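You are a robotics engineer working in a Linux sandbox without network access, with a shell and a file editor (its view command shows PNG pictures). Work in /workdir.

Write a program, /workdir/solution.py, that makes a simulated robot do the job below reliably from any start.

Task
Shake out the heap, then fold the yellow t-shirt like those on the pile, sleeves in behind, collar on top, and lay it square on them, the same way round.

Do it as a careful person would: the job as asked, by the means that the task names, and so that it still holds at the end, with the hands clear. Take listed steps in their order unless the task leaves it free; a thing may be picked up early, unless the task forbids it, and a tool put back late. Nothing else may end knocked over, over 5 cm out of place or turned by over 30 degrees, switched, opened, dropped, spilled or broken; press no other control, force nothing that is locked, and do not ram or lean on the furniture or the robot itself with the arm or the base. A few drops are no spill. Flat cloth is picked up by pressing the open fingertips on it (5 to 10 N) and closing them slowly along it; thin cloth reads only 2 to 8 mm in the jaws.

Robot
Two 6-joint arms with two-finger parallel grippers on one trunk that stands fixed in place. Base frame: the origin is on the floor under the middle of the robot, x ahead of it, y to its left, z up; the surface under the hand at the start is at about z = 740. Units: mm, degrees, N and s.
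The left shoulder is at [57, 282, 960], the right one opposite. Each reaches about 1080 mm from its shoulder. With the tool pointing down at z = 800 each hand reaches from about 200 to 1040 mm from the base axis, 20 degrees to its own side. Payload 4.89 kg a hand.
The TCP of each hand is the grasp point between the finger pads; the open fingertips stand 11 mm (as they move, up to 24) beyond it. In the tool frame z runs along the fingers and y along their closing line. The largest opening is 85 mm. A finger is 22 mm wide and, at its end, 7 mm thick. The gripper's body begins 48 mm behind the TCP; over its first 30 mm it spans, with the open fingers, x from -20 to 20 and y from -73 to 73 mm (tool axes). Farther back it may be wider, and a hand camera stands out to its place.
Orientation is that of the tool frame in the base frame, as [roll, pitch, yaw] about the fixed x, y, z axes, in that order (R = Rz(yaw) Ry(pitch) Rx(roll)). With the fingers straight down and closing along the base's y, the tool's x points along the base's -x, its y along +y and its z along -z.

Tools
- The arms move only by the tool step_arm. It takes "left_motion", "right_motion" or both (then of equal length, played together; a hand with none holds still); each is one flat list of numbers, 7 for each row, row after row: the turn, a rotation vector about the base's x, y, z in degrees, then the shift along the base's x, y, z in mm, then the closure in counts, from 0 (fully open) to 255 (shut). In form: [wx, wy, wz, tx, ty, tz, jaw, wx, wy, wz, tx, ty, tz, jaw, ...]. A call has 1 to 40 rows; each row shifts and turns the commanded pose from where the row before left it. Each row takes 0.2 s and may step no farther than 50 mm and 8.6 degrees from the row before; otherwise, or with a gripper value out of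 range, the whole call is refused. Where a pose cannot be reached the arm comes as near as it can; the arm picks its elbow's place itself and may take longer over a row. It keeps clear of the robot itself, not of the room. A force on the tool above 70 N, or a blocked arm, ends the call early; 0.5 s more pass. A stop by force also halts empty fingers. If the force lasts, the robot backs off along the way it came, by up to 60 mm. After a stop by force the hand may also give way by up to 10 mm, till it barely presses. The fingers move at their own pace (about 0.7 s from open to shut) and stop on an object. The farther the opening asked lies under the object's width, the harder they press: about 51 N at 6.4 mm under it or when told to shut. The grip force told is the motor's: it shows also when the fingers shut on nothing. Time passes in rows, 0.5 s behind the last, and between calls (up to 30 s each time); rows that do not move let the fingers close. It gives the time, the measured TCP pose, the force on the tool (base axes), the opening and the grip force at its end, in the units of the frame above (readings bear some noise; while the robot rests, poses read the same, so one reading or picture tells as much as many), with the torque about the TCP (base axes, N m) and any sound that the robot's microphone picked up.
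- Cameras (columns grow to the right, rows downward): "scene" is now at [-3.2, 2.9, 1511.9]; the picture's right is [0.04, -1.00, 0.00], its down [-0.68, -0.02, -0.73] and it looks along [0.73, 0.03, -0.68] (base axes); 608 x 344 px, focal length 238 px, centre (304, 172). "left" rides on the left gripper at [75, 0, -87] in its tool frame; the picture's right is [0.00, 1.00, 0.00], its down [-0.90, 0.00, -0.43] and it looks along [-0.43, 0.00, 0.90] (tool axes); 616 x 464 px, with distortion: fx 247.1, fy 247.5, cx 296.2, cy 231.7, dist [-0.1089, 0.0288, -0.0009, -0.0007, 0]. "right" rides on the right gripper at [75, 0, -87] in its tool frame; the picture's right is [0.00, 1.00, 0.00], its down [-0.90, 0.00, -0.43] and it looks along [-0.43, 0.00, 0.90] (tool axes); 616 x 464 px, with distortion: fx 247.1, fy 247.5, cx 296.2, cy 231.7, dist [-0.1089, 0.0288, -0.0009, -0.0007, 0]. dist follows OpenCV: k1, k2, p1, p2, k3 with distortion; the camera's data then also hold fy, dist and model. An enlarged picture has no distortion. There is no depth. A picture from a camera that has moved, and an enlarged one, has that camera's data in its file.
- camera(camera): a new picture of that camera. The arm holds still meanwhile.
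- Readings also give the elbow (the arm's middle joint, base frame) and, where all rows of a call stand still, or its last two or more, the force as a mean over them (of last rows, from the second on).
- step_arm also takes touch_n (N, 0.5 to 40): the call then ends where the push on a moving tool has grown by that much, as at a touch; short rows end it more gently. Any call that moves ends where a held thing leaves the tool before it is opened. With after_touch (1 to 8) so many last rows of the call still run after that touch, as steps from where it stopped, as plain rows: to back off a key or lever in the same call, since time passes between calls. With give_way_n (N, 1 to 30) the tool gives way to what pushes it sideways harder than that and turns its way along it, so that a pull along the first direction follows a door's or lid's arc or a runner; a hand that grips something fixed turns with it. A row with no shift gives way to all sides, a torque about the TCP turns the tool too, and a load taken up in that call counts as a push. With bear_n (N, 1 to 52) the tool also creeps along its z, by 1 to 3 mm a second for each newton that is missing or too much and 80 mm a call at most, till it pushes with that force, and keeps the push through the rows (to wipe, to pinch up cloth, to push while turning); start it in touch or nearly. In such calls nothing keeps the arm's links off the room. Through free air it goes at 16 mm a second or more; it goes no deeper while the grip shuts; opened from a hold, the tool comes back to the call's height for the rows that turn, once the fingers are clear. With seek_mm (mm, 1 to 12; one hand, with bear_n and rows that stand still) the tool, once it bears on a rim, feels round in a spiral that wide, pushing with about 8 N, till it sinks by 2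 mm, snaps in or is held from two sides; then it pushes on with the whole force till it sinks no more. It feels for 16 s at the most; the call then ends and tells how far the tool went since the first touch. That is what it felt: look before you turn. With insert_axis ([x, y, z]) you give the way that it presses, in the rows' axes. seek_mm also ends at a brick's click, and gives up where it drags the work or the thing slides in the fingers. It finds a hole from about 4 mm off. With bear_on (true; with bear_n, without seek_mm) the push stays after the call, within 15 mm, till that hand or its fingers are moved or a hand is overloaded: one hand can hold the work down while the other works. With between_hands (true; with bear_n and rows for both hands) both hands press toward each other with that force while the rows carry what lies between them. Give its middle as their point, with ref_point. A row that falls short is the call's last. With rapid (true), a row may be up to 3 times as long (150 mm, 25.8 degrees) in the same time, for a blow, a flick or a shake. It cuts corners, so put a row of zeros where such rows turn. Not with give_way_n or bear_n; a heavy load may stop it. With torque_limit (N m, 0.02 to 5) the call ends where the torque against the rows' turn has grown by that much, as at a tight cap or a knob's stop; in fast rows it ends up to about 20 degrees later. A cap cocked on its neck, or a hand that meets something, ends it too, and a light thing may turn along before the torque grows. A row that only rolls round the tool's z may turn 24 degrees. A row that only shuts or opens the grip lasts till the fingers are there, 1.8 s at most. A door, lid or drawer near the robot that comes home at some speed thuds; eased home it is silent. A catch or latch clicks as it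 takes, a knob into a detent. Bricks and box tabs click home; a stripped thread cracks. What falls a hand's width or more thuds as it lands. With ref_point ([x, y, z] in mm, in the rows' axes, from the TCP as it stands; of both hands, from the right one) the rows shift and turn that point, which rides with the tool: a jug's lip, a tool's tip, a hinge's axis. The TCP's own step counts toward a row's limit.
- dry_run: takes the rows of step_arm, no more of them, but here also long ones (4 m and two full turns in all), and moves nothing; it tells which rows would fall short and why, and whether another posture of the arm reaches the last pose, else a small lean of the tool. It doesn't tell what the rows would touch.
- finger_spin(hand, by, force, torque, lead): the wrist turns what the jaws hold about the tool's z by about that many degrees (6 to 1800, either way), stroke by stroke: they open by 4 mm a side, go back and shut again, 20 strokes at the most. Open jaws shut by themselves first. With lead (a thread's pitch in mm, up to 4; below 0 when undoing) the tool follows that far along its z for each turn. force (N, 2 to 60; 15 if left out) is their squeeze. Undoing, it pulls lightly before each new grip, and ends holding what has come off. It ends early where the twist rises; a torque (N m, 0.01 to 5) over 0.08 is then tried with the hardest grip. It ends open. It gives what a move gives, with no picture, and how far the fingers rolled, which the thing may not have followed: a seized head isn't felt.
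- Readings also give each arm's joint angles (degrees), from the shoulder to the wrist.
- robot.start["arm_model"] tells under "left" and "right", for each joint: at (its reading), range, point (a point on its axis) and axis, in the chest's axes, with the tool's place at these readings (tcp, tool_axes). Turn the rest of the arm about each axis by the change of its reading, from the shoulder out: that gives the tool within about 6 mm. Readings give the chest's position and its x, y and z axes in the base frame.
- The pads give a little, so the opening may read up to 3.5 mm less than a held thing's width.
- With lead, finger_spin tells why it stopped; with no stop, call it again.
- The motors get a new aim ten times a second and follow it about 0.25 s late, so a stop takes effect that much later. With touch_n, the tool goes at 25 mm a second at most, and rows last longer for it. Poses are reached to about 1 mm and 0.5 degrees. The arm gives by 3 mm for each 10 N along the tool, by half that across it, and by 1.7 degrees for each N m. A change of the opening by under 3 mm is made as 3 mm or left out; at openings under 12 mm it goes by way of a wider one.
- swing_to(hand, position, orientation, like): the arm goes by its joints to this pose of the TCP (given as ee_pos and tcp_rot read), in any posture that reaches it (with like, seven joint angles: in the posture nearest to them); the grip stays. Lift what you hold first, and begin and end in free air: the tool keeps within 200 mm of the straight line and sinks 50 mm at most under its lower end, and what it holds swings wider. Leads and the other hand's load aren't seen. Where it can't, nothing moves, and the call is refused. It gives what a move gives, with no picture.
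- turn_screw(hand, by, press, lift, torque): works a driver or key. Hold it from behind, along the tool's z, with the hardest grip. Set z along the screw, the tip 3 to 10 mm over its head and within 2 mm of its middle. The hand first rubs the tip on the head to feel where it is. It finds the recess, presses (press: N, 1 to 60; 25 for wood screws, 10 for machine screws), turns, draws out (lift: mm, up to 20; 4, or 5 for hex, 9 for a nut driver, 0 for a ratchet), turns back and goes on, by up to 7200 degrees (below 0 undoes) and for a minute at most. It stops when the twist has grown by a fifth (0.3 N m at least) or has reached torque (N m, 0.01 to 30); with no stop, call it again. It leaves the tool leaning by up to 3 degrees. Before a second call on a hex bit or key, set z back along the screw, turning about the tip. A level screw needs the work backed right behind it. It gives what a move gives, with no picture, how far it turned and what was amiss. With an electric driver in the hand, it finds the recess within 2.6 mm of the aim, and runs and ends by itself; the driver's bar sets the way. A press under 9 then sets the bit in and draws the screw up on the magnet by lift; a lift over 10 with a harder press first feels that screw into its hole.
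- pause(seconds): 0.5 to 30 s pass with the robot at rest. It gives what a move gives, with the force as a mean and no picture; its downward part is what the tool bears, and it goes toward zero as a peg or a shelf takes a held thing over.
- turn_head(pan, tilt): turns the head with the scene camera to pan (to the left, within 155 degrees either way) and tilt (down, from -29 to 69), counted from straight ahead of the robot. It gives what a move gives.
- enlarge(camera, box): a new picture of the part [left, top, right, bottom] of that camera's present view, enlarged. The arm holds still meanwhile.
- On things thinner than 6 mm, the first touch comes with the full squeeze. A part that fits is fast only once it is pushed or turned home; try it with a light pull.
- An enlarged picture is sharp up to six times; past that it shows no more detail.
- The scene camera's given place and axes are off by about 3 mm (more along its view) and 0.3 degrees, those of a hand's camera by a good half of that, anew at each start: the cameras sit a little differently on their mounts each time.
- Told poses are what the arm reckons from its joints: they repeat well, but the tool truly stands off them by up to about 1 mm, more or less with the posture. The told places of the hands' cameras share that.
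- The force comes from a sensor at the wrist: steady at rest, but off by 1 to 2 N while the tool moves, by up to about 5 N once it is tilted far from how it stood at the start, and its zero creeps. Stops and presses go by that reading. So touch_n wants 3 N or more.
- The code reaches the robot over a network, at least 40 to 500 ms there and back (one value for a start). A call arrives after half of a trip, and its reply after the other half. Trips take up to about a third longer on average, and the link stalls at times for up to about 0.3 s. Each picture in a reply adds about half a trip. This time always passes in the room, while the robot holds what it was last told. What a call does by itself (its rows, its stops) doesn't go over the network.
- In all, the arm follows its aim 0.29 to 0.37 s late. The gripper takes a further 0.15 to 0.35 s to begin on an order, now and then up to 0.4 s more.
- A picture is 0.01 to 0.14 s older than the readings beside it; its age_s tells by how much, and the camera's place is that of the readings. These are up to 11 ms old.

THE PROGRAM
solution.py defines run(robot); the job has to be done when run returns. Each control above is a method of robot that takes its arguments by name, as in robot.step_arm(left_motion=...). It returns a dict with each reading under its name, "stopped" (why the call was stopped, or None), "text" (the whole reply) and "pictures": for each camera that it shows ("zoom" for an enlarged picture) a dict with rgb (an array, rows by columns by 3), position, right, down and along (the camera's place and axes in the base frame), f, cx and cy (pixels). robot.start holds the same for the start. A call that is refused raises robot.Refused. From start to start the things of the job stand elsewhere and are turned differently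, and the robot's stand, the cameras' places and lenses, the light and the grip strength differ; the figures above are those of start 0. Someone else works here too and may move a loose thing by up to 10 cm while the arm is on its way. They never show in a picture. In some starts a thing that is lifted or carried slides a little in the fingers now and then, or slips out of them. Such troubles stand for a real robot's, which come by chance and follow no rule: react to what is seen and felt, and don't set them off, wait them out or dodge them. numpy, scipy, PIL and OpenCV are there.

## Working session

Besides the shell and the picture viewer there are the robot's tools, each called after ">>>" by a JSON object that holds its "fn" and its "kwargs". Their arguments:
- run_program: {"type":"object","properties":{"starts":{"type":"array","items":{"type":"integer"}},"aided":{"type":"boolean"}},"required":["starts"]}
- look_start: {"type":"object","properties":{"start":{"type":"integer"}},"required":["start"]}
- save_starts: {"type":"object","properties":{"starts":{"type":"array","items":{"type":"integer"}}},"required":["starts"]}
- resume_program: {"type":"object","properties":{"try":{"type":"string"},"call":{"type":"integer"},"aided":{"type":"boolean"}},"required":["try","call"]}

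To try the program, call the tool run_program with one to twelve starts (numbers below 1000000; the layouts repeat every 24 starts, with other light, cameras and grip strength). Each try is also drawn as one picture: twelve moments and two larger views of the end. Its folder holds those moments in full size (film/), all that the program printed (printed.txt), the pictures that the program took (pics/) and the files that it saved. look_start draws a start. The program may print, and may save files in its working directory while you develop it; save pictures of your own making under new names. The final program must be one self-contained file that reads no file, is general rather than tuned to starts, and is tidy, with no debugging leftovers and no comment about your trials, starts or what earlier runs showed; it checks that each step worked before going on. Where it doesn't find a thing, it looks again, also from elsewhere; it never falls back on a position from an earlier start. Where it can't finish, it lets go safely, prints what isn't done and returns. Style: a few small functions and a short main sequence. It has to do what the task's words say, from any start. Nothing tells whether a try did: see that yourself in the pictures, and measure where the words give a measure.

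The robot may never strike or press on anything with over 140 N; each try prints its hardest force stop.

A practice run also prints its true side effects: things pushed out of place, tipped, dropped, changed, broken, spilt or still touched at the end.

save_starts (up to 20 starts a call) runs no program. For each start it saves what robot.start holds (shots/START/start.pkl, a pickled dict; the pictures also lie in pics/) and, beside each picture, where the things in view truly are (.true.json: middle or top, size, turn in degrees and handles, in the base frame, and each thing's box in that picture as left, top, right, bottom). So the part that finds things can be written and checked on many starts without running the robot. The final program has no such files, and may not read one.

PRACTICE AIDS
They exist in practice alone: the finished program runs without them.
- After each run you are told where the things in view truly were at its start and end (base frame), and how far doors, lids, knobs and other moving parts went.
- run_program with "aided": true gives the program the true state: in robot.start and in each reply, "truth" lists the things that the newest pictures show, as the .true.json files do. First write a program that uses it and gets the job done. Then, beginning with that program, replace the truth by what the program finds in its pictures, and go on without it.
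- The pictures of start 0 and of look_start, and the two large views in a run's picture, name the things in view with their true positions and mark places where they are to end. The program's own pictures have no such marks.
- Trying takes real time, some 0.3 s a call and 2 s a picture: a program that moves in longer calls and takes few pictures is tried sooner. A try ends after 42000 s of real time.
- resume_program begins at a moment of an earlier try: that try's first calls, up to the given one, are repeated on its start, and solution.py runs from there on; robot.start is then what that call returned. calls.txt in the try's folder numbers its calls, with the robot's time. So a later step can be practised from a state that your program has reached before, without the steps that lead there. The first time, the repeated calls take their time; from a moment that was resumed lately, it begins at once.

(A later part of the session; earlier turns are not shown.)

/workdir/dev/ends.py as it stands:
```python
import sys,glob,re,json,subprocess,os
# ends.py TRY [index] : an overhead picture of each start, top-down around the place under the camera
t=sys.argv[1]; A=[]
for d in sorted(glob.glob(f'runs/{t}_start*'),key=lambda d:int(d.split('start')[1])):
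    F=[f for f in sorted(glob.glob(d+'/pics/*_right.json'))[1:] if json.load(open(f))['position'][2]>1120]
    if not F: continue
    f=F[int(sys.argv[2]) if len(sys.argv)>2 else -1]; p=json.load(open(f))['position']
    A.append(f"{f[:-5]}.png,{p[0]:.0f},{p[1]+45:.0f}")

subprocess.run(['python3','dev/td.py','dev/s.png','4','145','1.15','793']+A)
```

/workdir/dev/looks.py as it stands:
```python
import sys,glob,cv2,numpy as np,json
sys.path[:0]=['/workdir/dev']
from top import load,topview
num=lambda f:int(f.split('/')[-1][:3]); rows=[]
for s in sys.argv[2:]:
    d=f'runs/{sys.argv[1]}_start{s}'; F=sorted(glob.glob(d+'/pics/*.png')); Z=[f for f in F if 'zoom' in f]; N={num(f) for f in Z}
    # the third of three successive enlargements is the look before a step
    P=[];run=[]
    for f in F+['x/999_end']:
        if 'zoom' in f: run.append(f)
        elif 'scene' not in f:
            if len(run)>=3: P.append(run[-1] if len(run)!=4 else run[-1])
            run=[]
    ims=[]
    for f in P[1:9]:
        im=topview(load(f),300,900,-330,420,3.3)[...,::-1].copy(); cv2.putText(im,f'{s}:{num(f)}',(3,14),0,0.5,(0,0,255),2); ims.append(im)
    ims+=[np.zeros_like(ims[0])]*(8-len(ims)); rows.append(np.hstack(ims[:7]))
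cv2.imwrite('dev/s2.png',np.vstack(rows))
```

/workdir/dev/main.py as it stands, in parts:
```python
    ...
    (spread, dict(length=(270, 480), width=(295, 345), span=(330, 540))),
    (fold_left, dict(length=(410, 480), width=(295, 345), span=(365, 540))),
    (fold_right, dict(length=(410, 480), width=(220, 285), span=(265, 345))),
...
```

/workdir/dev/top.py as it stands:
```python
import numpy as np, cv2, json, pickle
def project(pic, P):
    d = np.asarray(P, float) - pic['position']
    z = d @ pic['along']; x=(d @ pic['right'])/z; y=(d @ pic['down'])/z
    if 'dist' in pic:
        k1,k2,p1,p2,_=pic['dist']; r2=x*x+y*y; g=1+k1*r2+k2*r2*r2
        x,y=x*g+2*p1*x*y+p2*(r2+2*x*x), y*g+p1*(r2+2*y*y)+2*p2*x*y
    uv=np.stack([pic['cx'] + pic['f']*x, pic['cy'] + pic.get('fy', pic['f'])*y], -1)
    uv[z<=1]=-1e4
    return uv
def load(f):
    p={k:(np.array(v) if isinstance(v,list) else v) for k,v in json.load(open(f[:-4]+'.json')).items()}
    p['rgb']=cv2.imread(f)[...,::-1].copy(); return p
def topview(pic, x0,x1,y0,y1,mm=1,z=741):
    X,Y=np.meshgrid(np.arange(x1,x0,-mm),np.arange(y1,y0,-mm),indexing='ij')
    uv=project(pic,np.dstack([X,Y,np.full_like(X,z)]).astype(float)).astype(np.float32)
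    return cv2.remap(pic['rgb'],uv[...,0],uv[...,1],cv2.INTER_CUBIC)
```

>>> {"fn": "run_program", "kwargs": {"starts": [8,9,13,3,11,7,17], "aided": true}}

```text
start 8: the program ran to its end; ended at 244 s after 139 calls; force stops 0; side effects: none; picture: runs/021_start8/film.png
truly, at the start (base frame, mm): yellow t-shirt middle [688.0, 54.0, 762.0], its own corners (two of the hem, then the upper outer ends) [[633.0, 46.0, 743.0], [693.0, 58.0, 742.0], [701.0, -15.0, 741.0], [680.0, 177.0, 742.0]], the middle of its top edge [742.0, 74.0, 742.0], 22% lying open; folded green t-shirt middle [724.0, -216.0, 771.0], turned -101.0 degrees; folded blue t-shirt middle [734.0, -219.0, 750.0], turned -103.0 degrees
truly, at the end (base frame, mm): yellow t-shirt middle [515.0, 116.0, 753.0], its own corners (two of the hem, then the upper outer ends) [[429.0, 159.0, 752.0], [422.0, 88.0, 753.0], [504.0, 95.0, 767.0], [463.0, 90.0, 748.0]], the middle of its top edge [403.0, 102.0, 742.0], 27% lying open
again recovered after 7 steps

start 9: the program ran to its end; ended at 67 s after 36 calls; force stops 0; side effects: none; picture: runs/021_start9/film.png
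truly, at the start (base frame, mm): yellow t-shirt middle [755.0, 65.0, 762.0], its own corners (two of the hem, then the upper outer ends) [[713.0, 29.0, 743.0], [758.0, 71.0, 742.0], [803.0, 13.0, 741.0], [683.0, 164.0, 742.0]], the middle of its top edge [790.0, 110.0, 742.0], 22% lying open; folded green t-shirt middle [724.0, -229.0, 771.0], turned -74.0 degrees; folded blue t-shirt middle [734.0, -217.0, 750.0], turned -77.0 degrees
truly, at the end (base frame, mm): yellow t-shirt middle [590.0, 88.0, 744.0], its own corners (two of the hem, then the upper outer ends) [[807.0, 254.0, 743.0], [806.0, -62.0, 755.0], [504.0, -89.0, 741.0], [483.0, 252.0, 747.0]], the middle of its top edge [393.0, 86.0, 742.0], 93% lying open
full recovered after 0 steps

start 13: the program ran to its end; ended at 141 s after 92 calls; force stops 0; side effects: none; picture: runs/021_start13/film.png
truly, at the start (base frame, mm): yellow t-shirt middle [786.0, 4.0, 762.0], its own corners (two of the hem, then the upper outer ends) [[746.0, -34.0, 743.0], [788.0, 11.0, 742.0], [837.0, -44.0, 741.0], [708.0, 99.0, 742.0]], the middle of its top edge [818.0, 52.0, 742.0], 22% lying open; folded green t-shirt middle [655.0, -227.0, 771.0], turned -100.0 degrees; folded blue t-shirt middle [665.0, -230.0, 750.0], turned -102.0 degrees
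truly, at the end (base frame, mm): yellow t-shirt middle [517.0, 107.0, 753.0], its own corners (two of the hem, then the upper outer ends) [[426.0, 142.0, 753.0], [423.0, 65.0, 755.0], [486.0, 147.0, 751.0], [461.0, 76.0, 750.0]], the middle of its top edge [414.0, 93.0, 742.0], 27% lying open; folded green t-shirt middle [655.0, -227.0, 771.0], turned -100.0 degrees; folded blue t-shirt middle [665.0, -230.0, 750.0], turned -102.0 degrees
shake left recovered after 5 steps

start 3: the program ran to its end; ended at 101 s after 63 calls; force stops 0; side effects: none; picture: runs/021_start3/film.png
truly, at the start (base frame, mm): yellow t-shirt middle [688.0, -204.0, 762.0], its own corners (two of the hem, then the upper outer ends) [[633.0, -213.0, 743.0], [694.0, -200.0, 742.0], [704.0, -272.0, 741.0], [676.0, -82.0, 742.0]], the middle of its top edge [741.0, -182.0, 742.0], 22% lying open; folded green t-shirt middle [712.0, -466.0, 771.0], turned -89.0 degrees; folded blue t-shirt middle [722.0, -462.0, 750.0], turned -92.0 degrees
truly, at the end (base frame, mm): yellow t-shirt middle [588.0, -30.0, 746.0], its own corners (two of the hem, then the upper outer ends) [[798.0, 34.0, 746.0], [808.0, -151.0, 755.0], [520.0, -204.0, 741.0], [472.0, -28.0, 749.0]], the middle of its top edge [391.0, -11.0, 742.0], 72% lying open; folded green t-shirt middle [712.0, -466.0, 771.0], turned -89.0 degrees; folded blue t-shirt middle [722.0, -462.0, 750.0], turned -92.0 degrees
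fold_left: the cloth has slipped from a hand
side left recovered after 1 steps

start 11: the program ran to its end; ended at 111 s after 63 calls; force stops 0; side effects: none; picture: runs/021_start11/film.png
truly, at the start (base frame, mm): yellow t-shirt middle [786.0, 3.0, 762.0], its own corners (two of the hem, then the upper outer ends) [[748.0, -38.0, 743.0], [787.0, 10.0, 742.0], [840.0, -41.0, 741.0], [700.0, 92.0, 742.0]], the middle of its top edge [814.0, 54.0, 742.0], 22% lying open; folded green t-shirt middle [736.0, -230.0, 771.0], turned -103.0 degrees; folded blue t-shirt middle [745.0, -230.0, 750.0], turned -106.0 degrees
truly, at the end (base frame, mm): yellow t-shirt middle [600.0, 74.0, 747.0], its own corners (two of the hem, then the upper outer ends) [[823.0, 140.0, 750.0], [819.0, -42.0, 750.0], [482.0, -135.0, 744.0], [495.0, 100.0, 745.0]], the middle of its top edge [404.0, 110.0, 742.0], 70% lying open
fold_left: the cloth has slipped from a hand
side right recovered after 1 steps

start 7: the program ran to its end; ended at 250 s after 145 calls; force stops 0; side effects: none; picture: runs/021_start7/film.png
truly, at the start (base frame, mm): yellow t-shirt middle [804.0, 10.0, 762.0], its own corners (two of the hem, then the upper outer ends) [[760.0, -24.0, 743.0], [807.0, 17.0, 742.0], [850.0, -43.0, 741.0], [736.0, 113.0, 742.0]], the middle of its top edge [841.0, 55.0, 742.0], 22% lying open; folded green t-shirt middle [682.0, -211.0, 771.0], turned -93.0 degrees; folded blue t-shirt middle [692.0, -211.0, 750.0], turned -96.0 degrees
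truly, at the end (base frame, mm): yellow t-shirt middle [492.0, 87.0, 748.0], its own corners (two of the hem, then the upper outer ends) [[453.0, 329.0, 745.0], [601.0, 245.0, 742.0], [586.0, -49.0, 743.0], [603.0, 75.0, 746.0]], the middle of its top edge [441.0, -113.0, 770.0], 53% lying open; folded green t-shirt middle [682.0, -211.0, 771.0], turned -93.0 degrees
fold_hem: the cloth has slipped from a hand
hem right not recovered

start 17: the program ran to its end; ended at 263 s after 166 calls; force stops 0; side effects: none; picture: runs/021_start17/film.png
truly, at the start (base frame, mm): yellow t-shirt middle [757.0, 24.0, 762.0], its own corners (two of the hem, then the upper outer ends) [[704.0, 9.0, 743.0], [762.0, 29.0, 742.0], [780.0, -43.0, 741.0], [732.0, 144.0, 742.0]], the middle of its top edge [808.0, 51.0, 742.0], 22% lying open; folded green t-shirt middle [742.0, -287.0, 771.0], turned -92.0 degrees; folded blue t-shirt middle [752.0, -286.0, 750.0], turned -94.0 degrees
truly, at the end (base frame, mm): yellow t-shirt middle [523.0, 40.0, 748.0], its own corners (two of the hem, then the upper outer ends) [[703.0, 213.0, 743.0], [434.0, 260.0, 756.0], [513.0, -1.0, 764.0], [683.0, -136.0, 746.0]], the middle of its top edge [428.0, -79.0, 742.0], 70% lying open; folded green t-shirt middle [742.0, -287.0, 771.0], turned -92.0 degrees
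lay_on_pile: the packet has slipped from a hand
shake_out: a hand came up empty
shake_out: a hand came up empty
turn left not recovered
```

```bash
cd /workdir; for s in 8 9 13 3 11 7 17; do echo "== $s"; grep -E "MODE|STAGE|SHAPE|SLIP|RECOV" runs/021_start$s/log.txt | cut -c1-130 | sed 's/   SHAPE//' | awk '/^ ang/{printf "%s ",$0;next}{print}'; done
sed -i 's/for f in P\[1:9\]:/for f in P[-7:]:/' dev/looks.py; python3 dev/looks.py 021 8 9 13 3 11 7 17
```

```text
== 8
MODE again
 ang 18.0 near 575 far 776 mid -154 length 201 width 216 span 208 fill 0.77 STAGE 0 -> 0 area 34312
 ang 1.0 near 415 far 741 mid 99 length 325 width 321 span 430 fill 0.96 STAGE 1 -> 1 area 113716
 ang -1.5 near 371 far 814 mid 127 length 443 width 323 span 430 fill 0.96 STAGE 2 -> 0 area 148544
 ang -3.5 near 378 far 735 mid 161 length 358 width 324 span 430 fill 0.96 STAGE 1 -> 1 area 123996
 ang -0.1 near 380 far 821 mid 114 length 441 width 320 span 360 fill 0.93 STAGE 2 -> 1 area 140792
 ang -0.9 near 377 far 818 mid 122 length 441 width 321 span 360 fill 0.95 STAGE 2 -> 0 area 141868
 ang 6.3 near 322 far 709 mid -21 length 387 width 318 span 333 fill 0.95 STAGE 1 -> 1 area 116392
 ang 0.1 near 384 far 819 mid 106 length 435 width 323 span 374 fill 0.95 STAGE 2 -> 2 area 141696
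 ang -1.9 near 385 far 821 mid 100 length 436 width 252 span 280 fill 0.93 STAGE 3 -> 3 area 110808
 ang -3.3 near 381 far 821 mid 151 length 440 width 187 span 182 fill 0.93 STAGE 4 -> 4 area 78292
 ang -0.7 near 379 far 622 mid 124 length 243 width 190 span 185 fill 0.98 RECOVERED
== 9
MODE full
 ang 12.0 near 647 far 876 mid -88 length 229 width 205 span 200 fill 0.78 STAGE 0 -> 0 area 36188
 ang -1.2 near 405 far 732 mid 122 length 326 width 324 span 434 fill 0.96 STAGE 1 -> 1 area 114388
 ang 0.9 near 374 far 817 mid 81 length 443 width 321 span 382 fill 0.95 RECOVERED
== 13
MODE shake left
 ang 14.0 near 662 far 892 mid -189 length 230 width 208 span 203 fill 0.78 STAGE 0 -> 0 area 37224
SLIP left
 ang 24.0 near 343 far 631 mid -94 length 288 width 263 span 340 fill 0.66 STAGE 1 -> 0 area 44804
 ang 2.2 near 358 far 706 mid 145 length 348 width 317 span 364 fill 0.96 STAGE 1 -> 1 area 100088
 ang -0.9 near 383 far 818 mid 109 length 434 width 320 span 413 fill 0.95 STAGE 2 -> 2 area 139704
 ang -2.1 near 382 far 820 mid 91 length 438 width 250 span 305 fill 0.93 STAGE 3 -> 3 area 107804
 ang -0.0 near 384 far 831 mid 99 length 447 width 186 span 184 fill 0.88 STAGE 4 -> 4 area 77068
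 ang 1.0 near 379 far 624 mid 100 length 245 width 195 span 189 fill 0.97 RECOVERED
== 3
MODE side left
 ang 22.0 near 438 far 668 mid -445 length 229 width 229 span 221 fill 0.77 STAGE 0 -> 0 area 35980
 ang 4.5 near 385 far 734 mid -49 length 349 width 322 span 434 fill 0.96 STAGE 1 -> 1 area 118224
 ang 0.1 near 370 far 811 mid -5 length 441 width 324 span 398 fill 0.95 STAGE 2 -> 2 area 148360
SLIP left
 ang -4.0 near 372 far 821 mid 47 length 449 width 311 span 399 fill 0.91 STAGE 2 -> 2 area 146356
 ang -1.1 near 375 far 823 mid -23 length 448 width 247 span 282 fill 0.93 RECOVERED
== 11
MODE side right
 ang 18.0 near 634 far 859 mid -231 length 224 width 206 span 201 fill 0.78 STAGE 0 -> 0 area 35852
 ang -0.1 near 404 far 725 mid 112 length 321 width 320 span 432 fill 0.95 STAGE 1 -> 1 area 111544
 ang 0.8 near 382 far 819 mid 98 length 437 width 321 span 430 fill 0.96 STAGE 2 -> 2 area 147552
SLIP right
 ang 5.7 near 398 far 830 mid 30 length 432 width 302 span 375 fill 0.93 STAGE 2 -> 2 area 134356
 ang 1.9 near 394 far 825 mid 46 length 431 width 241 span 293 fill 0.91 RECOVERED
== 7
MODE hem right
 ang 8.0 near 701 far 930 mid -105 length 229 width 206 span 200 fill 0.78 STAGE 0 -> 0 area 36552
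 ang 2.0 near 413 far 742 mid 72 length 329 width 322 span 431 fill 0.96 STAGE 1 -> 1 area 114688
 ang -1.3 near 382 far 814 mid 123 length 431 width 322 span 433 fill 0.93 STAGE 2 -> 2 area 146724
 ang -1.5 near 374 far 819 mid 89 length 444 width 251 span 317 fill 0.92 STAGE 3 -> 3 area 113652
 ang -2.8 near 370 far 819 mid 140 length 450 width 189 span 183 fill 0.93 STAGE 4 -> 4 area 80528
SLIP right
 ang -24.0 near 283 far 673 mid 380 length 390 width 231 span 276 fill 0.70 STAGE 4 -> 0 area 70936
 ang -36.0 near 123 far 404 mid 371 length 280 width 372 span 364 fill 0.73 STAGE 1 -> 0 area 59620
 ang -16.7 near 294 far 582 mid 210 length 287 width 411 span 429 fill 0.73 STAGE 1 -> 0 area 80248
 ang -4.0 near 354 far 658 mid 120 length 304 width 385 span 395 fill 0.88 STAGE 1 -> 0 area 102864
 ang -10.0 near 352 far 592 mid 170 length 240 width 411 span 442 fill 0.71 == 17
MODE turn left
 ang -12.0 near 634 far 860 mid 192 length 226 width 204 span 197 fill 0.77 STAGE 0 -> 0 area 35432
 ang -0.7 near 417 far 736 mid 50 length 319 width 321 span 425 fill 0.96 STAGE 1 -> 1 area 110480
 ang 0.3 near 378 far 818 mid 34 length 440 width 322 span 426 fill 0.94 STAGE 2 -> 2 area 148432
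 ang -0.3 near 377 far 819 mid 6 length 442 width 249 span 308 fill 0.92 STAGE 3 -> 3 area 113092
 ang -0.8 near 378 far 825 mid 47 length 447 width 182 span 179 fill 0.94 STAGE 4 -> 4 area 79260
 ang -2.1 near 374 far 622 mid 60 length 248 width 185 span 180 fill 0.97 STAGE 5 -> 5 area 43568
SLIP left
 ang 12.5 near 328 far 505 mid -73 length 177 width 191 span 187 fill 0.72 STAGE 5 -> 0 area 24464
 ang 20.0 near 457 far 677 mid 93 length 220 width 221 span 218 fill 0.72 STAGE 0 -> 0 area 32380
 ang -8.0 near 461 far 687 mid 517 length 226 width 233 span 231 fill 0.69 STAGE 0 -> 0 area 34580
 ang 24.0 near 293 far 612 mid -187 length 320 width 319 span 321 fill 0.69 STAGE 1 -> 0 area 70732
 ang -8.0 near 354 far 672 mid 128 length 317 width 379 span 371 fill 0.83 
```

View /workdir/dev/s2.png

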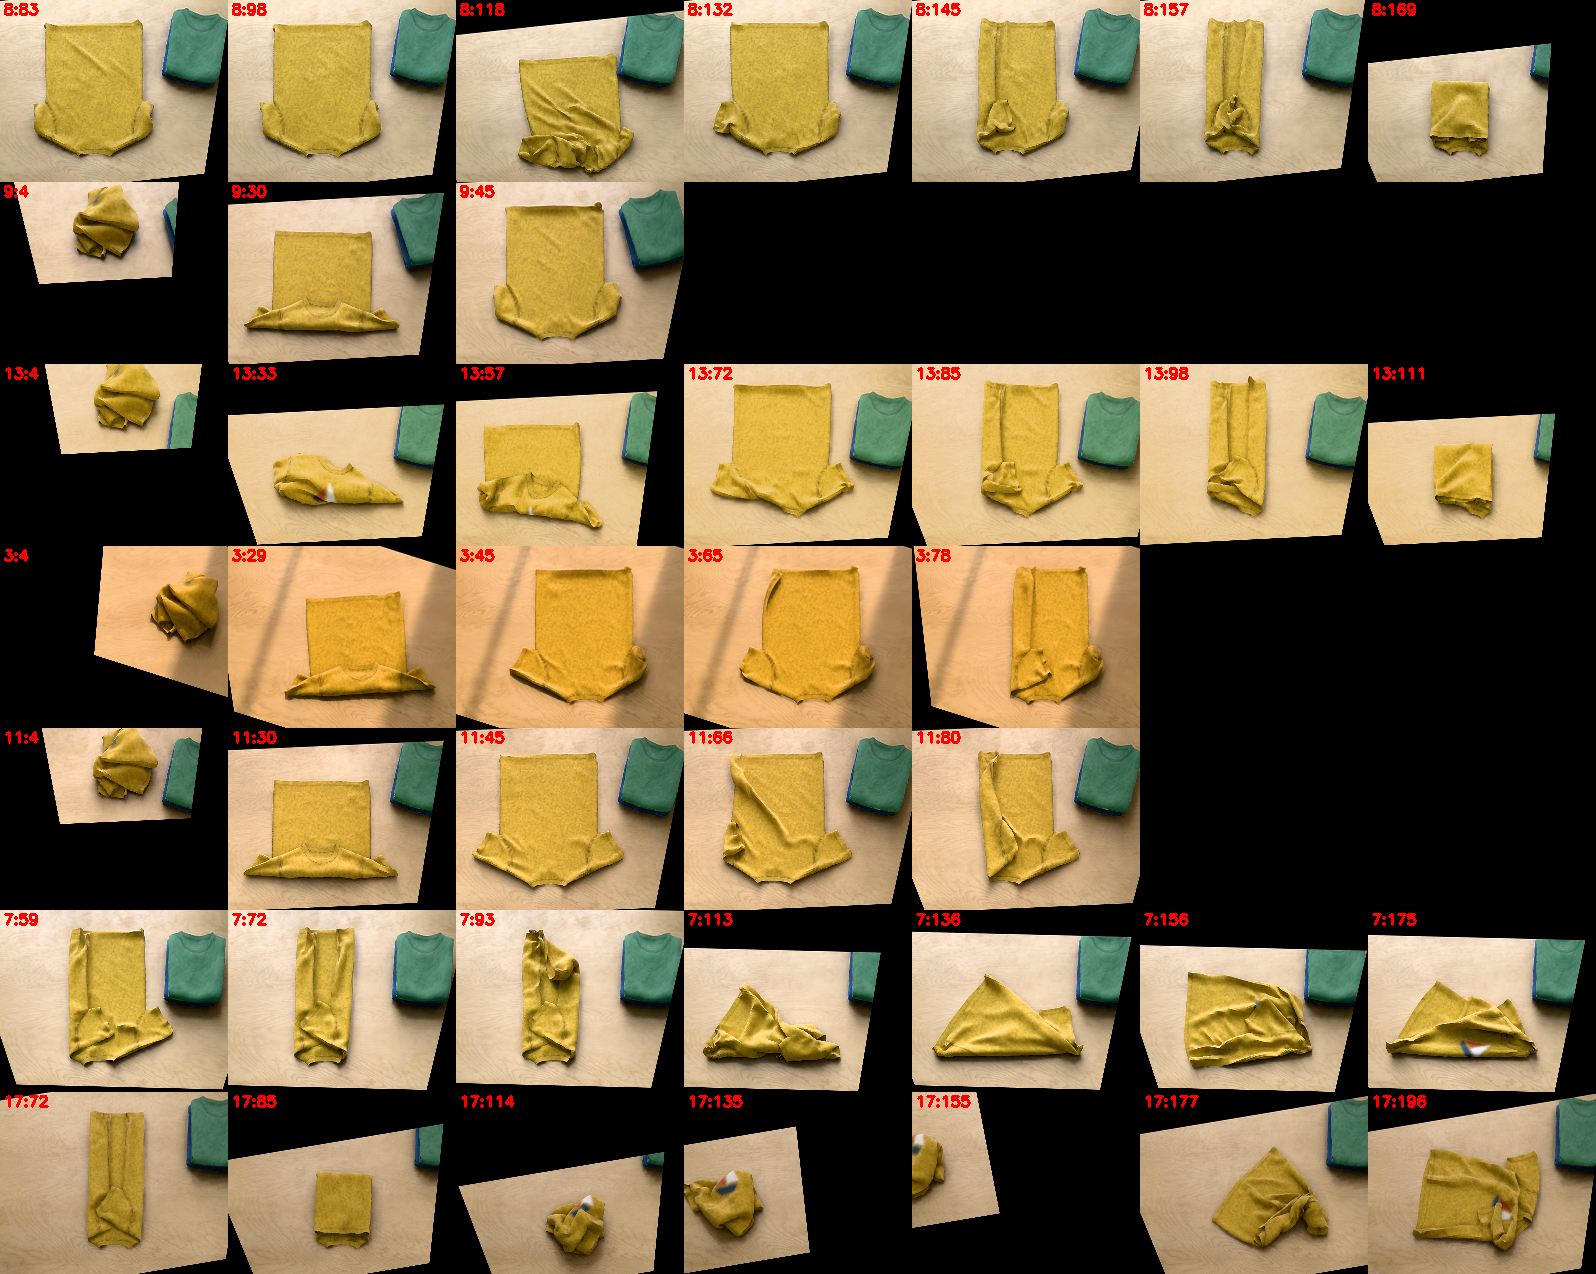

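```bash
cd /workdir; sed -i 's/span=(365, 540))/span=(345, 540))/' dev/main.py; awk 'length>120{print FNR": "length}' dev/main.py; sed -n '/^def best_corner/,/^def release/p;/^def shake_out/,/^def fold_side/p;/^# Each step/,$p' dev/main.py; cat dev/main.py dev/wrap.py > solution.py; python3 dev/mock2.py 22 7 10 2>&1 | grep -v REACH; cp dev/main.py solution.py; md5sum solution.py; wc -l solution.py
```

```text
def best_corner(view, score):
    corners = view.corners()
    if not corners:
        raise Trouble('the shirt shows no corner')
    return max(corners, key=lambda corner: score(corner[0]))


def take_corner(bot, view, hand, score, deep):
    """Go to the corner that scores highest, and pinch the best one that the hand's camera finds there."""
    spot = best_corner(view, score)
    hover(bot, {hand: spot}, {hand: -25 * SIDE[hand]}, deep + 10)
    close = [corner for corner in View(bot.picture(hand)).corners() if norm(corner[0] - spot[0]) < 50]
    if not close:
        check_unmoved(bot, view)
    pinch(bot, {hand: max(close or [spot], key=lambda corner: score(corner[0]))}, deep)


def draw_out(bot, view):
    """Draw a heap out by the corner that sticks out most on its left, and take the corner farthest from that."""
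    middle = view.points.mean(0)
    take_corner(bot, view, 'left', lambda tip: norm(tip - middle) + 2 * tip @ heading(105), 20)
    grip = bot.xy('left')
    end = np.clip(grip + 330 * unit(grip - middle + vec(25, 0)), (420, -100), (850, 520))
    bot.move({'left': aim(z=40)}, {'left': aim(grip + (end - grip) * 0.36, 55)}, {'left': aim(end, 35)})
    take_corner(bot, look(bot), 'right', lambda tip: norm(tip - end), 26)


def take_cuffs(bot, view, shape):
    """Take a shirt that lies open by its cuffs.

    Where it ends in its hem, they are the outermost corners. Where it lies doubled aslant,
    they are its far tip and the corner farthest from that.
    """
    if shape.fits(width=(280, 360)):
        tips = [best_corner(view, lambda tip: tip @ (SIDE[hand] * shape.left - shape.axis / 4))[0] for hand in HANDS]
    else:
        far_tip = best_corner(view, lambda tip: tip[0])[0]
        tips = sorted([far_tip, best_corner(view, lambda tip: norm(tip - far_tip))[0]], key=angle_of, reverse=True)
    for hand, cuff in zip(HANDS, tips):
        take_corner(bot, view, hand, lambda tip: -norm(tip - cuff), 24)


def lay_across(bot, lane):
    """Lay out a shirt that has slipped from one hand, so that each end lies within one hand's reach."""
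    empty, hand = sorted(HANDS, key=bot.gap)
    bot.move({empty: parked(empty)}, step=RAPID)
    bot.move({hand: aim((520, lane - 120 * SIDE[hand]), 450)}, {hand: aim((440, lane + 250 * SIDE[hand]), 14)})


def fold_over(bot, shifts, arch, height, lean_back, splay=0):
    """Carry the held edge over in an arch, each hand by its shift, the fingers turning to face the fold.

    If it slips from one hand, the other one carries it back.
    """
    starts = {hand: bot.xy(hand) for hand in shifts}
    legs = []
    for part in np.arange(1, 9) / 8:
        way = (1 - np.cos(np.pi * part)) / 4 + part / 2
        rise = arch * np.sqrt(max(0, way * (1 - way)))
        legs.append({hand: aim(starts[hand] + shift * way, 2 + rise * norm(shift) + height * min(1, 3 * part),
                               lean=-(unit(shift) * lean_back + vec(0, SIDE[hand] * splay)) * part)
                     for hand, shift in shifts.items()})
    bot.move(*legs)
    if not bot.both_hold():
        bot.move(*legs[-2::-1], {hand: aim(starts[hand], 10, lean=(0, 0)) for hand in shifts})
        raise Trouble('the cloth has slipped from a hand')


def release(bot, gap=24):
def shake_out(bot, view, shape, pile):
    """Take the shirt by two corners, stretch it between the hands, shake it, and lay it down."""
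    def both(x, z):
        return abreast(vec(x, pile.lane), half, z)

    if len(view.points) * CELL ** 2 < 1.6 * pile.length * pile.width:
        draw_out(bot, view)
    else:
        take_cuffs(bot, view, shape)
    half = max(bot.span() / 2, 215)
    bot.move({hand: aim(z=60) for hand in HANDS}, both(620, 450))
    half = 300
    bot.move(both(620, 450), step=10, touch_n=3)
    half = bot.span() / 2 - 8
    bot.move(both(620, 450), *[both(720, 500), both(620, 430)] * 2, both(620, 430), step=149)
    if bot.both_hold():
        bot.move(both(850, 400), both(460, 45), both(425, 14), step=60)
    else:
        lay_across(bot, pile.lane)
    release(bot)


def spread(bot, view, shape, pile):
    """Lift the hem and lay the shirt out to its full length.

    A top that lies folded over, as the shaking leaves it, falls forward on the way up;
    in any other case the whole shirt is lifted clear.
    """
    def both(x, z, lean_back=0):
        return abreast(vec(x, pile.lane), half, z, lean_back=lean_back)

    corners = {hand: shape.at(shape.far, SIDE[hand] * (shape.width / 2 - 16)) for hand in HANDS}
    take_edges(bot, view, {hand: (view.edge(corner, shape.axis, 25), -shape.axis) for hand, corner in corners.items()},
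               CROSSWISE, 22)
    half = bot.span() / 2 + 3
    length = shape.length - 22 if shape.length < 350 and shape.near < 430 else 2 * pile.length - 12
    near = max(390, np.mean([bot.xy(hand)[0] for hand in HANDS]) - length)
    bot.move(both(near + 0.85 * length, 0.35 * length), both(near + 0.45 * length, 0.8 * length),
             both(near - 30, length + 12))
    bot.move(both(530, 270), both(780, 45, 40), both(800, 11, 50))
    release(bot)


def fold_side(bot, view, shape, pile, side):
# Each step, with the measures that the shirt must have for it to begin.
STEPS = (
    (shake_out, {}),
    (spread, dict(length=(270, 480), width=(295, 345), span=(330, 540))),
    (fold_left, dict(length=(410, 480), width=(295, 345), span=(345, 540))),
    (fold_right, dict(length=(410, 480), width=(220, 285), span=(265, 345))),
    (fold_hem, dict(length=(410, 480), width=(160, 220), span=(160, 240))),
    (lay_on_pile, dict(length=(190, 280), width=(160, 220), span=(160, 240))),
)


def fitting_stage(stage, view, shape, tried):
    """The last stage up to this one that the shirt is ready for. Spreading is not tried three times running."""
    for earlier in range(stage, 0, -1):
        step, limits = STEPS[earlier]
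        if step is fold_left and view.shows_print():
            break
        if shape.fits(**limits) and not (step is spread and tried[-2:] == [spread] * 2):
            return earlier
    return 0


def fold_and_lay(bot):
    """Work through the steps, looking before each whether the last one has worked."""
    stage, tried = 0, []
    while len(tried) < len(STEPS) + 8:
        pile, view = find(bot, Pile), look(bot)
        shape = Shape(view.points)
        stage = fitting_stage(stage, view, shape, tried)
        step = STEPS[stage][0]
        tried.append(step)
        try:
            square = step(bot, view, shape, pile)
        except Trouble as trouble:
            print(f'{step.__name__}: {trouble}')
            let_go(bot)
            continue
        if step is lay_on_pile:
            return square
        stage += 1
    raise Trouble(f'the shirt is not folded and on the pile; the last step tried was {step.__name__}')


def run(robot):
    bot = Bot(robot)
    try:
        bot.move({hand: parked(hand) for hand in HANDS}, step=RAPID)
        if not fold_and_lay(bot):
            raise Trouble('the shirt does not lie square on the pile')
        print('The shirt lies folded on the pile.')
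    except (Trouble, robot.Refused) as trouble:
        let_go(bot)
        print(f'Not done: {trouble}.')
The shirt lies folded on the pile.
22 t 144 calls 68 cpu 6 stage 6 tight {} push 227 off [ -2. -13.]
The shirt lies folded on the pile.
7 t 113 calls 54 cpu 5 stage 6 tight {23: (117, 'fore', 'tool'), 25: (113, 'fore', 'tool')} push 0 off [0. 0.]
The shirt lies folded on the pile.
10 t 140 calls 68 cpu 6 stage 6 tight {} push 136 off [ -1. -13.]
b1ea71d872df0d27769fe87e45ba426e  solution.py
798 solution.py
```

>>> {"fn": "run_program", "kwargs": {"starts": [49,51,52,53,55,57,58,63,65,68,69,71], "aided": false}}

```text
start 49: the program ran to its end; ended at 225 s after 104 calls; force stops 0; side effects: none; picture: runs/022_start49/film.png
truly, at the start (base frame, mm): yellow t-shirt middle [787.0, -67.0, 762.0], its own corners (two of the hem, then the upper outer ends) [[750.0, -109.0, 743.0], [788.0, -60.0, 742.0], [842.0, -111.0, 741.0], [700.0, 20.0, 742.0]], the middle of its top edge [814.0, -17.0, 742.0], 22% lying open; folded green t-shirt middle [741.0, -353.0, 771.0], turned -90.0 degrees; folded blue t-shirt middle [751.0, -350.0, 750.0], turned -92.0 degrees
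truly, at the end (base frame, mm): yellow t-shirt middle [719.0, -355.0, 792.0], its own corners (two of the hem, then the upper outer ends) [[797.0, -316.0, 789.0], [791.0, -396.0, 793.0], [758.0, -295.0, 792.0], [773.0, -399.0, 798.0]], the middle of its top edge [843.0, -351.0, 783.0], 29% lying open; folded green t-shirt middle [735.0, -352.0, 771.0], turned -88.0 degrees; folded blue t-shirt middle [750.0, -355.0, 750.0], turned -90.0 degrees
The shirt lies folded on the pile.

start 51: the program ran to its end; ended at 192 s after 104 calls; force stops 0; side effects: none; picture: runs/022_start51/film.png
truly, at the start (base frame, mm): yellow t-shirt middle [688.0, -204.0, 762.0], its own corners (two of the hem, then the upper outer ends) [[633.0, -214.0, 743.0], [693.0, -200.0, 742.0], [703.0, -273.0, 741.0], [676.0, -82.0, 742.0]], the middle of its top edge [741.0, -182.0, 742.0], 22% lying open; folded green t-shirt middle [711.0, -467.0, 771.0], turned -89.0 degrees; folded blue t-shirt middle [721.0, -463.0, 750.0], turned -92.0 degrees
truly, at the end (base frame, mm): yellow t-shirt middle [689.0, -462.0, 794.0], its own corners (two of the hem, then the upper outer ends) [[754.0, -419.0, 791.0], [770.0, -509.0, 788.0], [716.0, -404.0, 795.0], [737.0, -512.0, 807.0]], the middle of its top edge [808.0, -454.0, 783.0], 29% lying open; folded green t-shirt middle [703.0, -464.0, 771.0], turned -86.0 degrees; folded blue t-shirt middle [719.0, -466.0, 750.0], turned -88.0 degrees
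The shirt lies folded on the pile.

start 52: the program ran to its end; ended at 194 s after 105 calls; force stops 0; side effects: none; picture: runs/022_start52/film.png
truly, at the start (base frame, mm): yellow t-shirt middle [757.0, -215.0, 762.0], its own corners (two of the hem, then the upper outer ends) [[706.0, -237.0, 743.0], [762.0, -210.0, 742.0], [788.0, -278.0, 741.0], [718.0, -99.0, 741.0]], the middle of its top edge [804.0, -182.0, 742.0], 22% lying open; folded green t-shirt middle [748.0, -430.0, 771.0], turned -89.0 degrees; folded blue t-shirt middle [758.0, -426.0, 750.0], turned -92.0 degrees
truly, at the end (base frame, mm): yellow t-shirt middle [730.0, -432.0, 794.0], its own corners (two of the hem, then the upper outer ends) [[785.0, -392.0, 788.0], [808.0, -499.0, 786.0], [778.0, -374.0, 792.0], [788.0, -485.0, 800.0]], the middle of its top edge [855.0, -428.0, 780.0], 30% lying open; folded green t-shirt middle [738.0, -428.0, 771.0], turned -88.0 degrees; folded blue t-shirt middle [753.0, -432.0, 750.0], turned -90.0 degrees
The shirt lies folded on the pile.

start 53: the program ran to its end; ended at 196 s after 104 calls; force stops 0; side effects: none; picture: runs/022_start53/film.png
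truly, at the start (base frame, mm): yellow t-shirt middle [718.0, 58.0, 762.0], its own corners (two of the hem, then the upper outer ends) [[669.0, 32.0, 743.0], [722.0, 64.0, 742.0], [754.0, -2.0, 741.0], [668.0, 170.0, 742.0]], the middle of its top edge [762.0, 95.0, 742.0], 22% lying open; folded green t-shirt middle [859.0, -230.0, 771.0], turned -78.0 degrees; folded blue t-shirt middle [869.0, -217.0, 750.0], turned -80.0 degrees
truly, at the end (base frame, mm): yellow t-shirt middle [841.0, -235.0, 793.0], its own corners (two of the hem, then the upper outer ends) [[908.0, -180.0, 789.0], [935.0, -271.0, 786.0], [888.0, -186.0, 791.0], [898.0, -261.0, 801.0]], the middle of its top edge [954.0, -186.0, 783.0], 31% lying open
The shirt lies folded on the pile.

start 55: the program ran to its end; ended at 181 s after 88 calls; force stops 0; side effects: none; picture: runs/022_start55/film.png
truly, at the start (base frame, mm): yellow t-shirt middle [804.0, 11.0, 762.0], its own corners (two of the hem, then the upper outer ends) [[760.0, -23.0, 743.0], [807.0, 17.0, 742.0], [850.0, -42.0, 741.0], [735.0, 113.0, 742.0]], the middle of its top edge [841.0, 55.0, 742.0], 22% lying open; folded green t-shirt middle [682.0, -211.0, 771.0], turned -93.0 degrees; folded blue t-shirt middle [692.0, -211.0, 750.0], turned -96.0 degrees; table lamp switch middle [837.0, -650.0, 842.0], slid to -0.0 (shut 0.0, open 2.0); table lamp middle [920.0, -650.0, 960.0], turned -90.0 degrees
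truly, at the end (base frame, mm): yellow t-shirt middle [670.0, -214.0, 793.0], its own corners (two of the hem, then the upper outer ends) [[754.0, -157.0, 786.0], [742.0, -274.0, 793.0], [708.0, -159.0, 800.0], [710.0, -280.0, 809.0]], the middle of its top edge [795.0, -222.0, 783.0], 29% lying open; folded green t-shirt middle [682.0, -211.0, 771.0], turned -93.0 degrees
truly, parts that move: table lamp switch slides from 0 (shut) to 2 (open) mm: -0 at the start, -0 to -0 on the way, -0 at the end
The shirt lies folded on the pile.

start 57: the program ran to its end; ended at 161 s after 88 calls; force stops 0; side effects: none; picture: runs/022_start57/film.png
truly, at the start (base frame, mm): yellow t-shirt middle [755.0, 65.0, 762.0], its own corners (two of the hem, then the upper outer ends) [[713.0, 29.0, 743.0], [758.0, 71.0, 742.0], [803.0, 13.0, 741.0], [683.0, 164.0, 742.0]], the middle of its top edge [790.0, 110.0, 742.0], 22% lying open; folded green t-shirt middle [724.0, -229.0, 771.0], turned -74.0 degrees; folded blue t-shirt middle [734.0, -217.0, 750.0], turned -77.0 degrees
truly, at the end (base frame, mm): yellow t-shirt middle [709.0, -231.0, 793.0], its own corners (two of the hem, then the upper outer ends) [[771.0, -174.0, 788.0], [813.0, -271.0, 787.0], [725.0, -176.0, 798.0], [755.0, -263.0, 799.0]], the middle of its top edge [827.0, -192.0, 783.0], 30% lying open
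The shirt lies folded on the pile.

start 58: the program ran to its end; ended at 168 s after 104 calls; force stops 0; side effects: none; picture: runs/022_start58/film.png
truly, at the start (base frame, mm): yellow t-shirt middle [710.0, -353.0, 762.0], its own corners (two of the hem, then the upper outer ends) [[655.0, -362.0, 743.0], [716.0, -349.0, 742.0], [724.0, -422.0, 741.0], [700.0, -230.0, 742.0]], the middle of its top edge [764.0, -332.0, 742.0], 22% lying open; folded green t-shirt middle [598.0, -563.0, 771.0], turned -92.0 degrees; folded blue t-shirt middle [608.0, -562.0, 750.0], turned -95.0 degrees
truly, at the end (base frame, mm): yellow t-shirt middle [579.0, -556.0, 795.0], its own corners (two of the hem, then the upper outer ends) [[671.0, -510.0, 788.0], [669.0, -602.0, 791.0], [611.0, -502.0, 797.0], [617.0, -608.0, 813.0]], the middle of its top edge [697.0, -554.0, 783.0], 28% lying open; folded green t-shirt middle [590.0, -558.0, 771.0], turned -90.0 degrees; folded blue t-shirt middle [603.0, -563.0, 750.0], turned -92.0 degrees
truly, parts that move: radiator bleed knob turns from 0 (shut) to 180 (open) degrees: -0 at the start, -0 to -0 on the way, -0 at the end
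The shirt lies folded on the pile.

start 63: the program ran to its end; ended at 175 s after 105 calls; force stops 0; side effects: none; picture: runs/022_start63/film.png
truly, at the start (base frame, mm): yellow t-shirt middle [770.0, 60.0, 762.0], its own corners (two of the hem, then the upper outer ends) [[716.0, 46.0, 743.0], [775.0, 65.0, 742.0], [791.0, -7.0, 741.0], [748.0, 181.0, 742.0]], the middle of its top edge [821.0, 86.0, 742.0], 22% lying open; folded green t-shirt middle [820.0, -242.0, 771.0], turned -100.0 degrees; folded blue t-shirt middle [830.0, -244.0, 750.0], turned -102.0 degrees; table lamp switch middle [837.0, -650.0, 842.0], slid to -0.0 (shut 0.0, open 2.0); table lamp middle [920.0, -650.0, 960.0], turned -90.0 degrees
truly, at the end (base frame, mm): yellow t-shirt middle [800.0, -246.0, 793.0], its own corners (two of the hem, then the upper outer ends) [[879.0, -221.0, 788.0], [878.0, -322.0, 786.0], [841.0, -205.0, 791.0], [835.0, -280.0, 799.0]], the middle of its top edge [922.0, -253.0, 783.0], 29% lying open
truly, parts that move: table lamp switch slides from 0 (shut) to 2 (open) mm: -0 at the start, -0 to -0 on the way, -0 at the end
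The shirt lies folded on the pile.

start 65: the program ran to its end; ended at 160 s after 88 calls; force stops 0; side effects: none; picture: runs/022_start65/film.png
truly, at the start (base frame, mm): yellow t-shirt middle [757.0, 24.0, 762.0], its own corners (two of the hem, then the upper outer ends) [[704.0, 9.0, 743.0], [762.0, 29.0, 742.0], [780.0, -43.0, 741.0], [732.0, 144.0, 742.0]], the middle of its top edge [808.0, 51.0, 742.0], 22% lying open; folded green t-shirt middle [742.0, -287.0, 771.0], turned -92.0 degrees; folded blue t-shirt middle [752.0, -286.0, 750.0], turned -94.0 degrees
truly, at the end (base frame, mm): yellow t-shirt middle [727.0, -287.0, 794.0], its own corners (two of the hem, then the upper outer ends) [[800.0, -248.0, 791.0], [802.0, -319.0, 791.0], [773.0, -243.0, 798.0], [774.0, -334.0, 805.0]], the middle of its top edge [847.0, -278.0, 783.0], 30% lying open; folded green t-shirt middle [742.0, -287.0, 771.0], turned -92.0 degrees
The shirt lies folded on the pile.

start 68: the program ran to its end; ended at 212 s after 104 calls; force stops 0; side effects: none; picture: runs/022_start68/film.png
truly, at the start (base frame, mm): yellow t-shirt middle [781.0, -62.0, 762.0], its own corners (two of the hem, then the upper outer ends) [[726.0, -63.0, 743.0], [788.0, -58.0, 742.0], [787.0, -132.0, 741.0], [788.0, 61.0, 742.0]], the middle of its top edge [838.0, -48.0, 742.0], 22% lying open; folded green t-shirt middle [913.0, -329.0, 771.0], turned -84.0 degrees; folded blue t-shirt middle [925.0, -321.0, 750.0], turned -86.0 degrees
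truly, at the end (base frame, mm): yellow t-shirt middle [881.0, -340.0, 794.0], its own corners (two of the hem, then the upper outer ends) [[961.0, -306.0, 786.0], [962.0, -397.0, 790.0], [924.0, -300.0, 796.0], [926.0, -393.0, 802.0]], the middle of its top edge [1007.0, -343.0, 783.0], 30% lying open
The shirt lies folded on the pile.

start 69: the program ran to its end; ended at 185 s after 104 calls; force stops 0; side effects: none; picture: runs/022_start69/film.png
truly, at the start (base frame, mm): yellow t-shirt middle [750.0, -110.0, 762.0], its own corners (two of the hem, then the upper outer ends) [[698.0, -127.0, 743.0], [755.0, -105.0, 742.0], [776.0, -176.0, 741.0], [721.0, 9.0, 742.0]], the middle of its top edge [800.0, -81.0, 742.0], 22% lying open; folded green t-shirt middle [848.0, -382.0, 771.0], turned -100.0 degrees; folded blue t-shirt middle [857.0, -384.0, 750.0], turned -103.0 degrees
truly, at the end (base frame, mm): yellow t-shirt middle [816.0, -378.0, 793.0], its own corners (two of the hem, then the upper outer ends) [[902.0, -354.0, 789.0], [868.0, -448.0, 786.0], [863.0, -330.0, 795.0], [848.0, -441.0, 808.0]], the middle of its top edge [930.0, -433.0, 782.0], 30% lying open
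The shirt lies folded on the pile.

start 71: the program ran to its end; ended at 202 s after 112 calls; force stops 0; side effects: none; picture: runs/022_start71/film.png
truly, at the start (base frame, mm): yellow t-shirt middle [806.0, -54.0, 762.0], its own corners (two of the hem, then the upper outer ends) [[762.0, -89.0, 743.0], [809.0, -48.0, 742.0], [852.0, -107.0, 741.0], [737.0, 48.0, 742.0]], the middle of its top edge [843.0, -10.0, 742.0], 22% lying open; folded green t-shirt middle [855.0, -270.0, 771.0], turned -103.0 degrees; folded blue t-shirt middle [864.0, -271.0, 750.0], turned -105.0 degrees
truly, at the end (base frame, mm): yellow t-shirt middle [841.0, -264.0, 795.0], its own corners (two of the hem, then the upper outer ends) [[917.0, -251.0, 791.0], [911.0, -317.0, 787.0], [884.0, -221.0, 793.0], [870.0, -321.0, 805.0]], the middle of its top edge [958.0, -293.0, 784.0], 29% lying open
The shirt lies folded on the pile.
```

```bash
cd /workdir; md5sum solution.py runs/022_start49/solution.py; cat dev/td.py; python3 dev/ends.py 022; cat runs/022_start*/printed.txt | sort | uniq -c; ls runs/022_start53/pics | tail -12 | tr '\n' ' '
```

```text
b1ea71d872df0d27769fe87e45ba426e  solution.py
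b1ea71d872df0d27769fe87e45ba426e  runs/022_start49/solution.py
import sys, os; sys.path[:0]=['/workdir','/workdir/dev']; cwd=os.getcwd(); os.chdir('/tmp')
from solution import *
from top import load
os.chdir(cwd)
def td(f, c, half=260, z=743, s=1.6):
    pic=load(f); n=int(2*half*s); u=(np.arange(n)-n/2)/s
    X,Y=np.meshgrid(c[0]-u,c[1]-u,indexing='ij')
    uv=project(pic,np.dstack([X,Y,np.full(X.shape,z)])).astype(np.float32)
    im=cv2.remap(pic['rgb'],uv[...,0],uv[...,1],cv2.INTER_CUBIC)[...,::-1].copy()
    for x in range(int(c[0]-half)//50*50,int(c[0]+half),50):
        r=int(n/2-(x-c[0])*s); cv2.line(im,(0,r),(12,r),(255,0,0),1); cv2.putText(im,str(x),(14,r+4),0,0.4,(255,0,0),1)
        for y in range(int(c[1]-half)//50*50,int(c[1]+half),50):
            q=int(n/2-(y-c[1])*s); cv2.drawMarker(im,(q,r),(255,0,0),cv2.MARKER_CROSS,5,1)
    for y in range(int(c[1]-half)//50*50,int(c[1]+half),50):
        q=int(n/2-(y-c[1])*s); cv2.putText(im,str(y),(q-12,n-5),0,0.4,(255,0,0),1)
    cv2.putText(im,'/'.join(f.split('/')[1::2]),(50,14),0,0.5,(0,0,0),1)
    return im
if __name__=='__main__':
    out,cols,half,s,z=sys.argv[1],int(sys.argv[2]),float(sys.argv[3]),float(sys.argv[4]),float(sys.argv[5]); T=[]
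    for a in sys.argv[6:]:
        f,x,y=a.split(','); T.append(td(f,(float(x),float(y)),half,z,s))
    while len(T)%cols: T.append(T[0]*0)
    cv2.imwrite(out,np.vstack([np.hstack(T[i:i+cols]) for i in range(0,len(T),cols)]))
     12 The shirt lies folded on the pile.
095_right.json 095_right.png 105_right.json 105_right.png 108_left.json 108_left.png 109_right.json 109_right.png 121_right.json 121_right.png 130_right.json 130_right.png 
```

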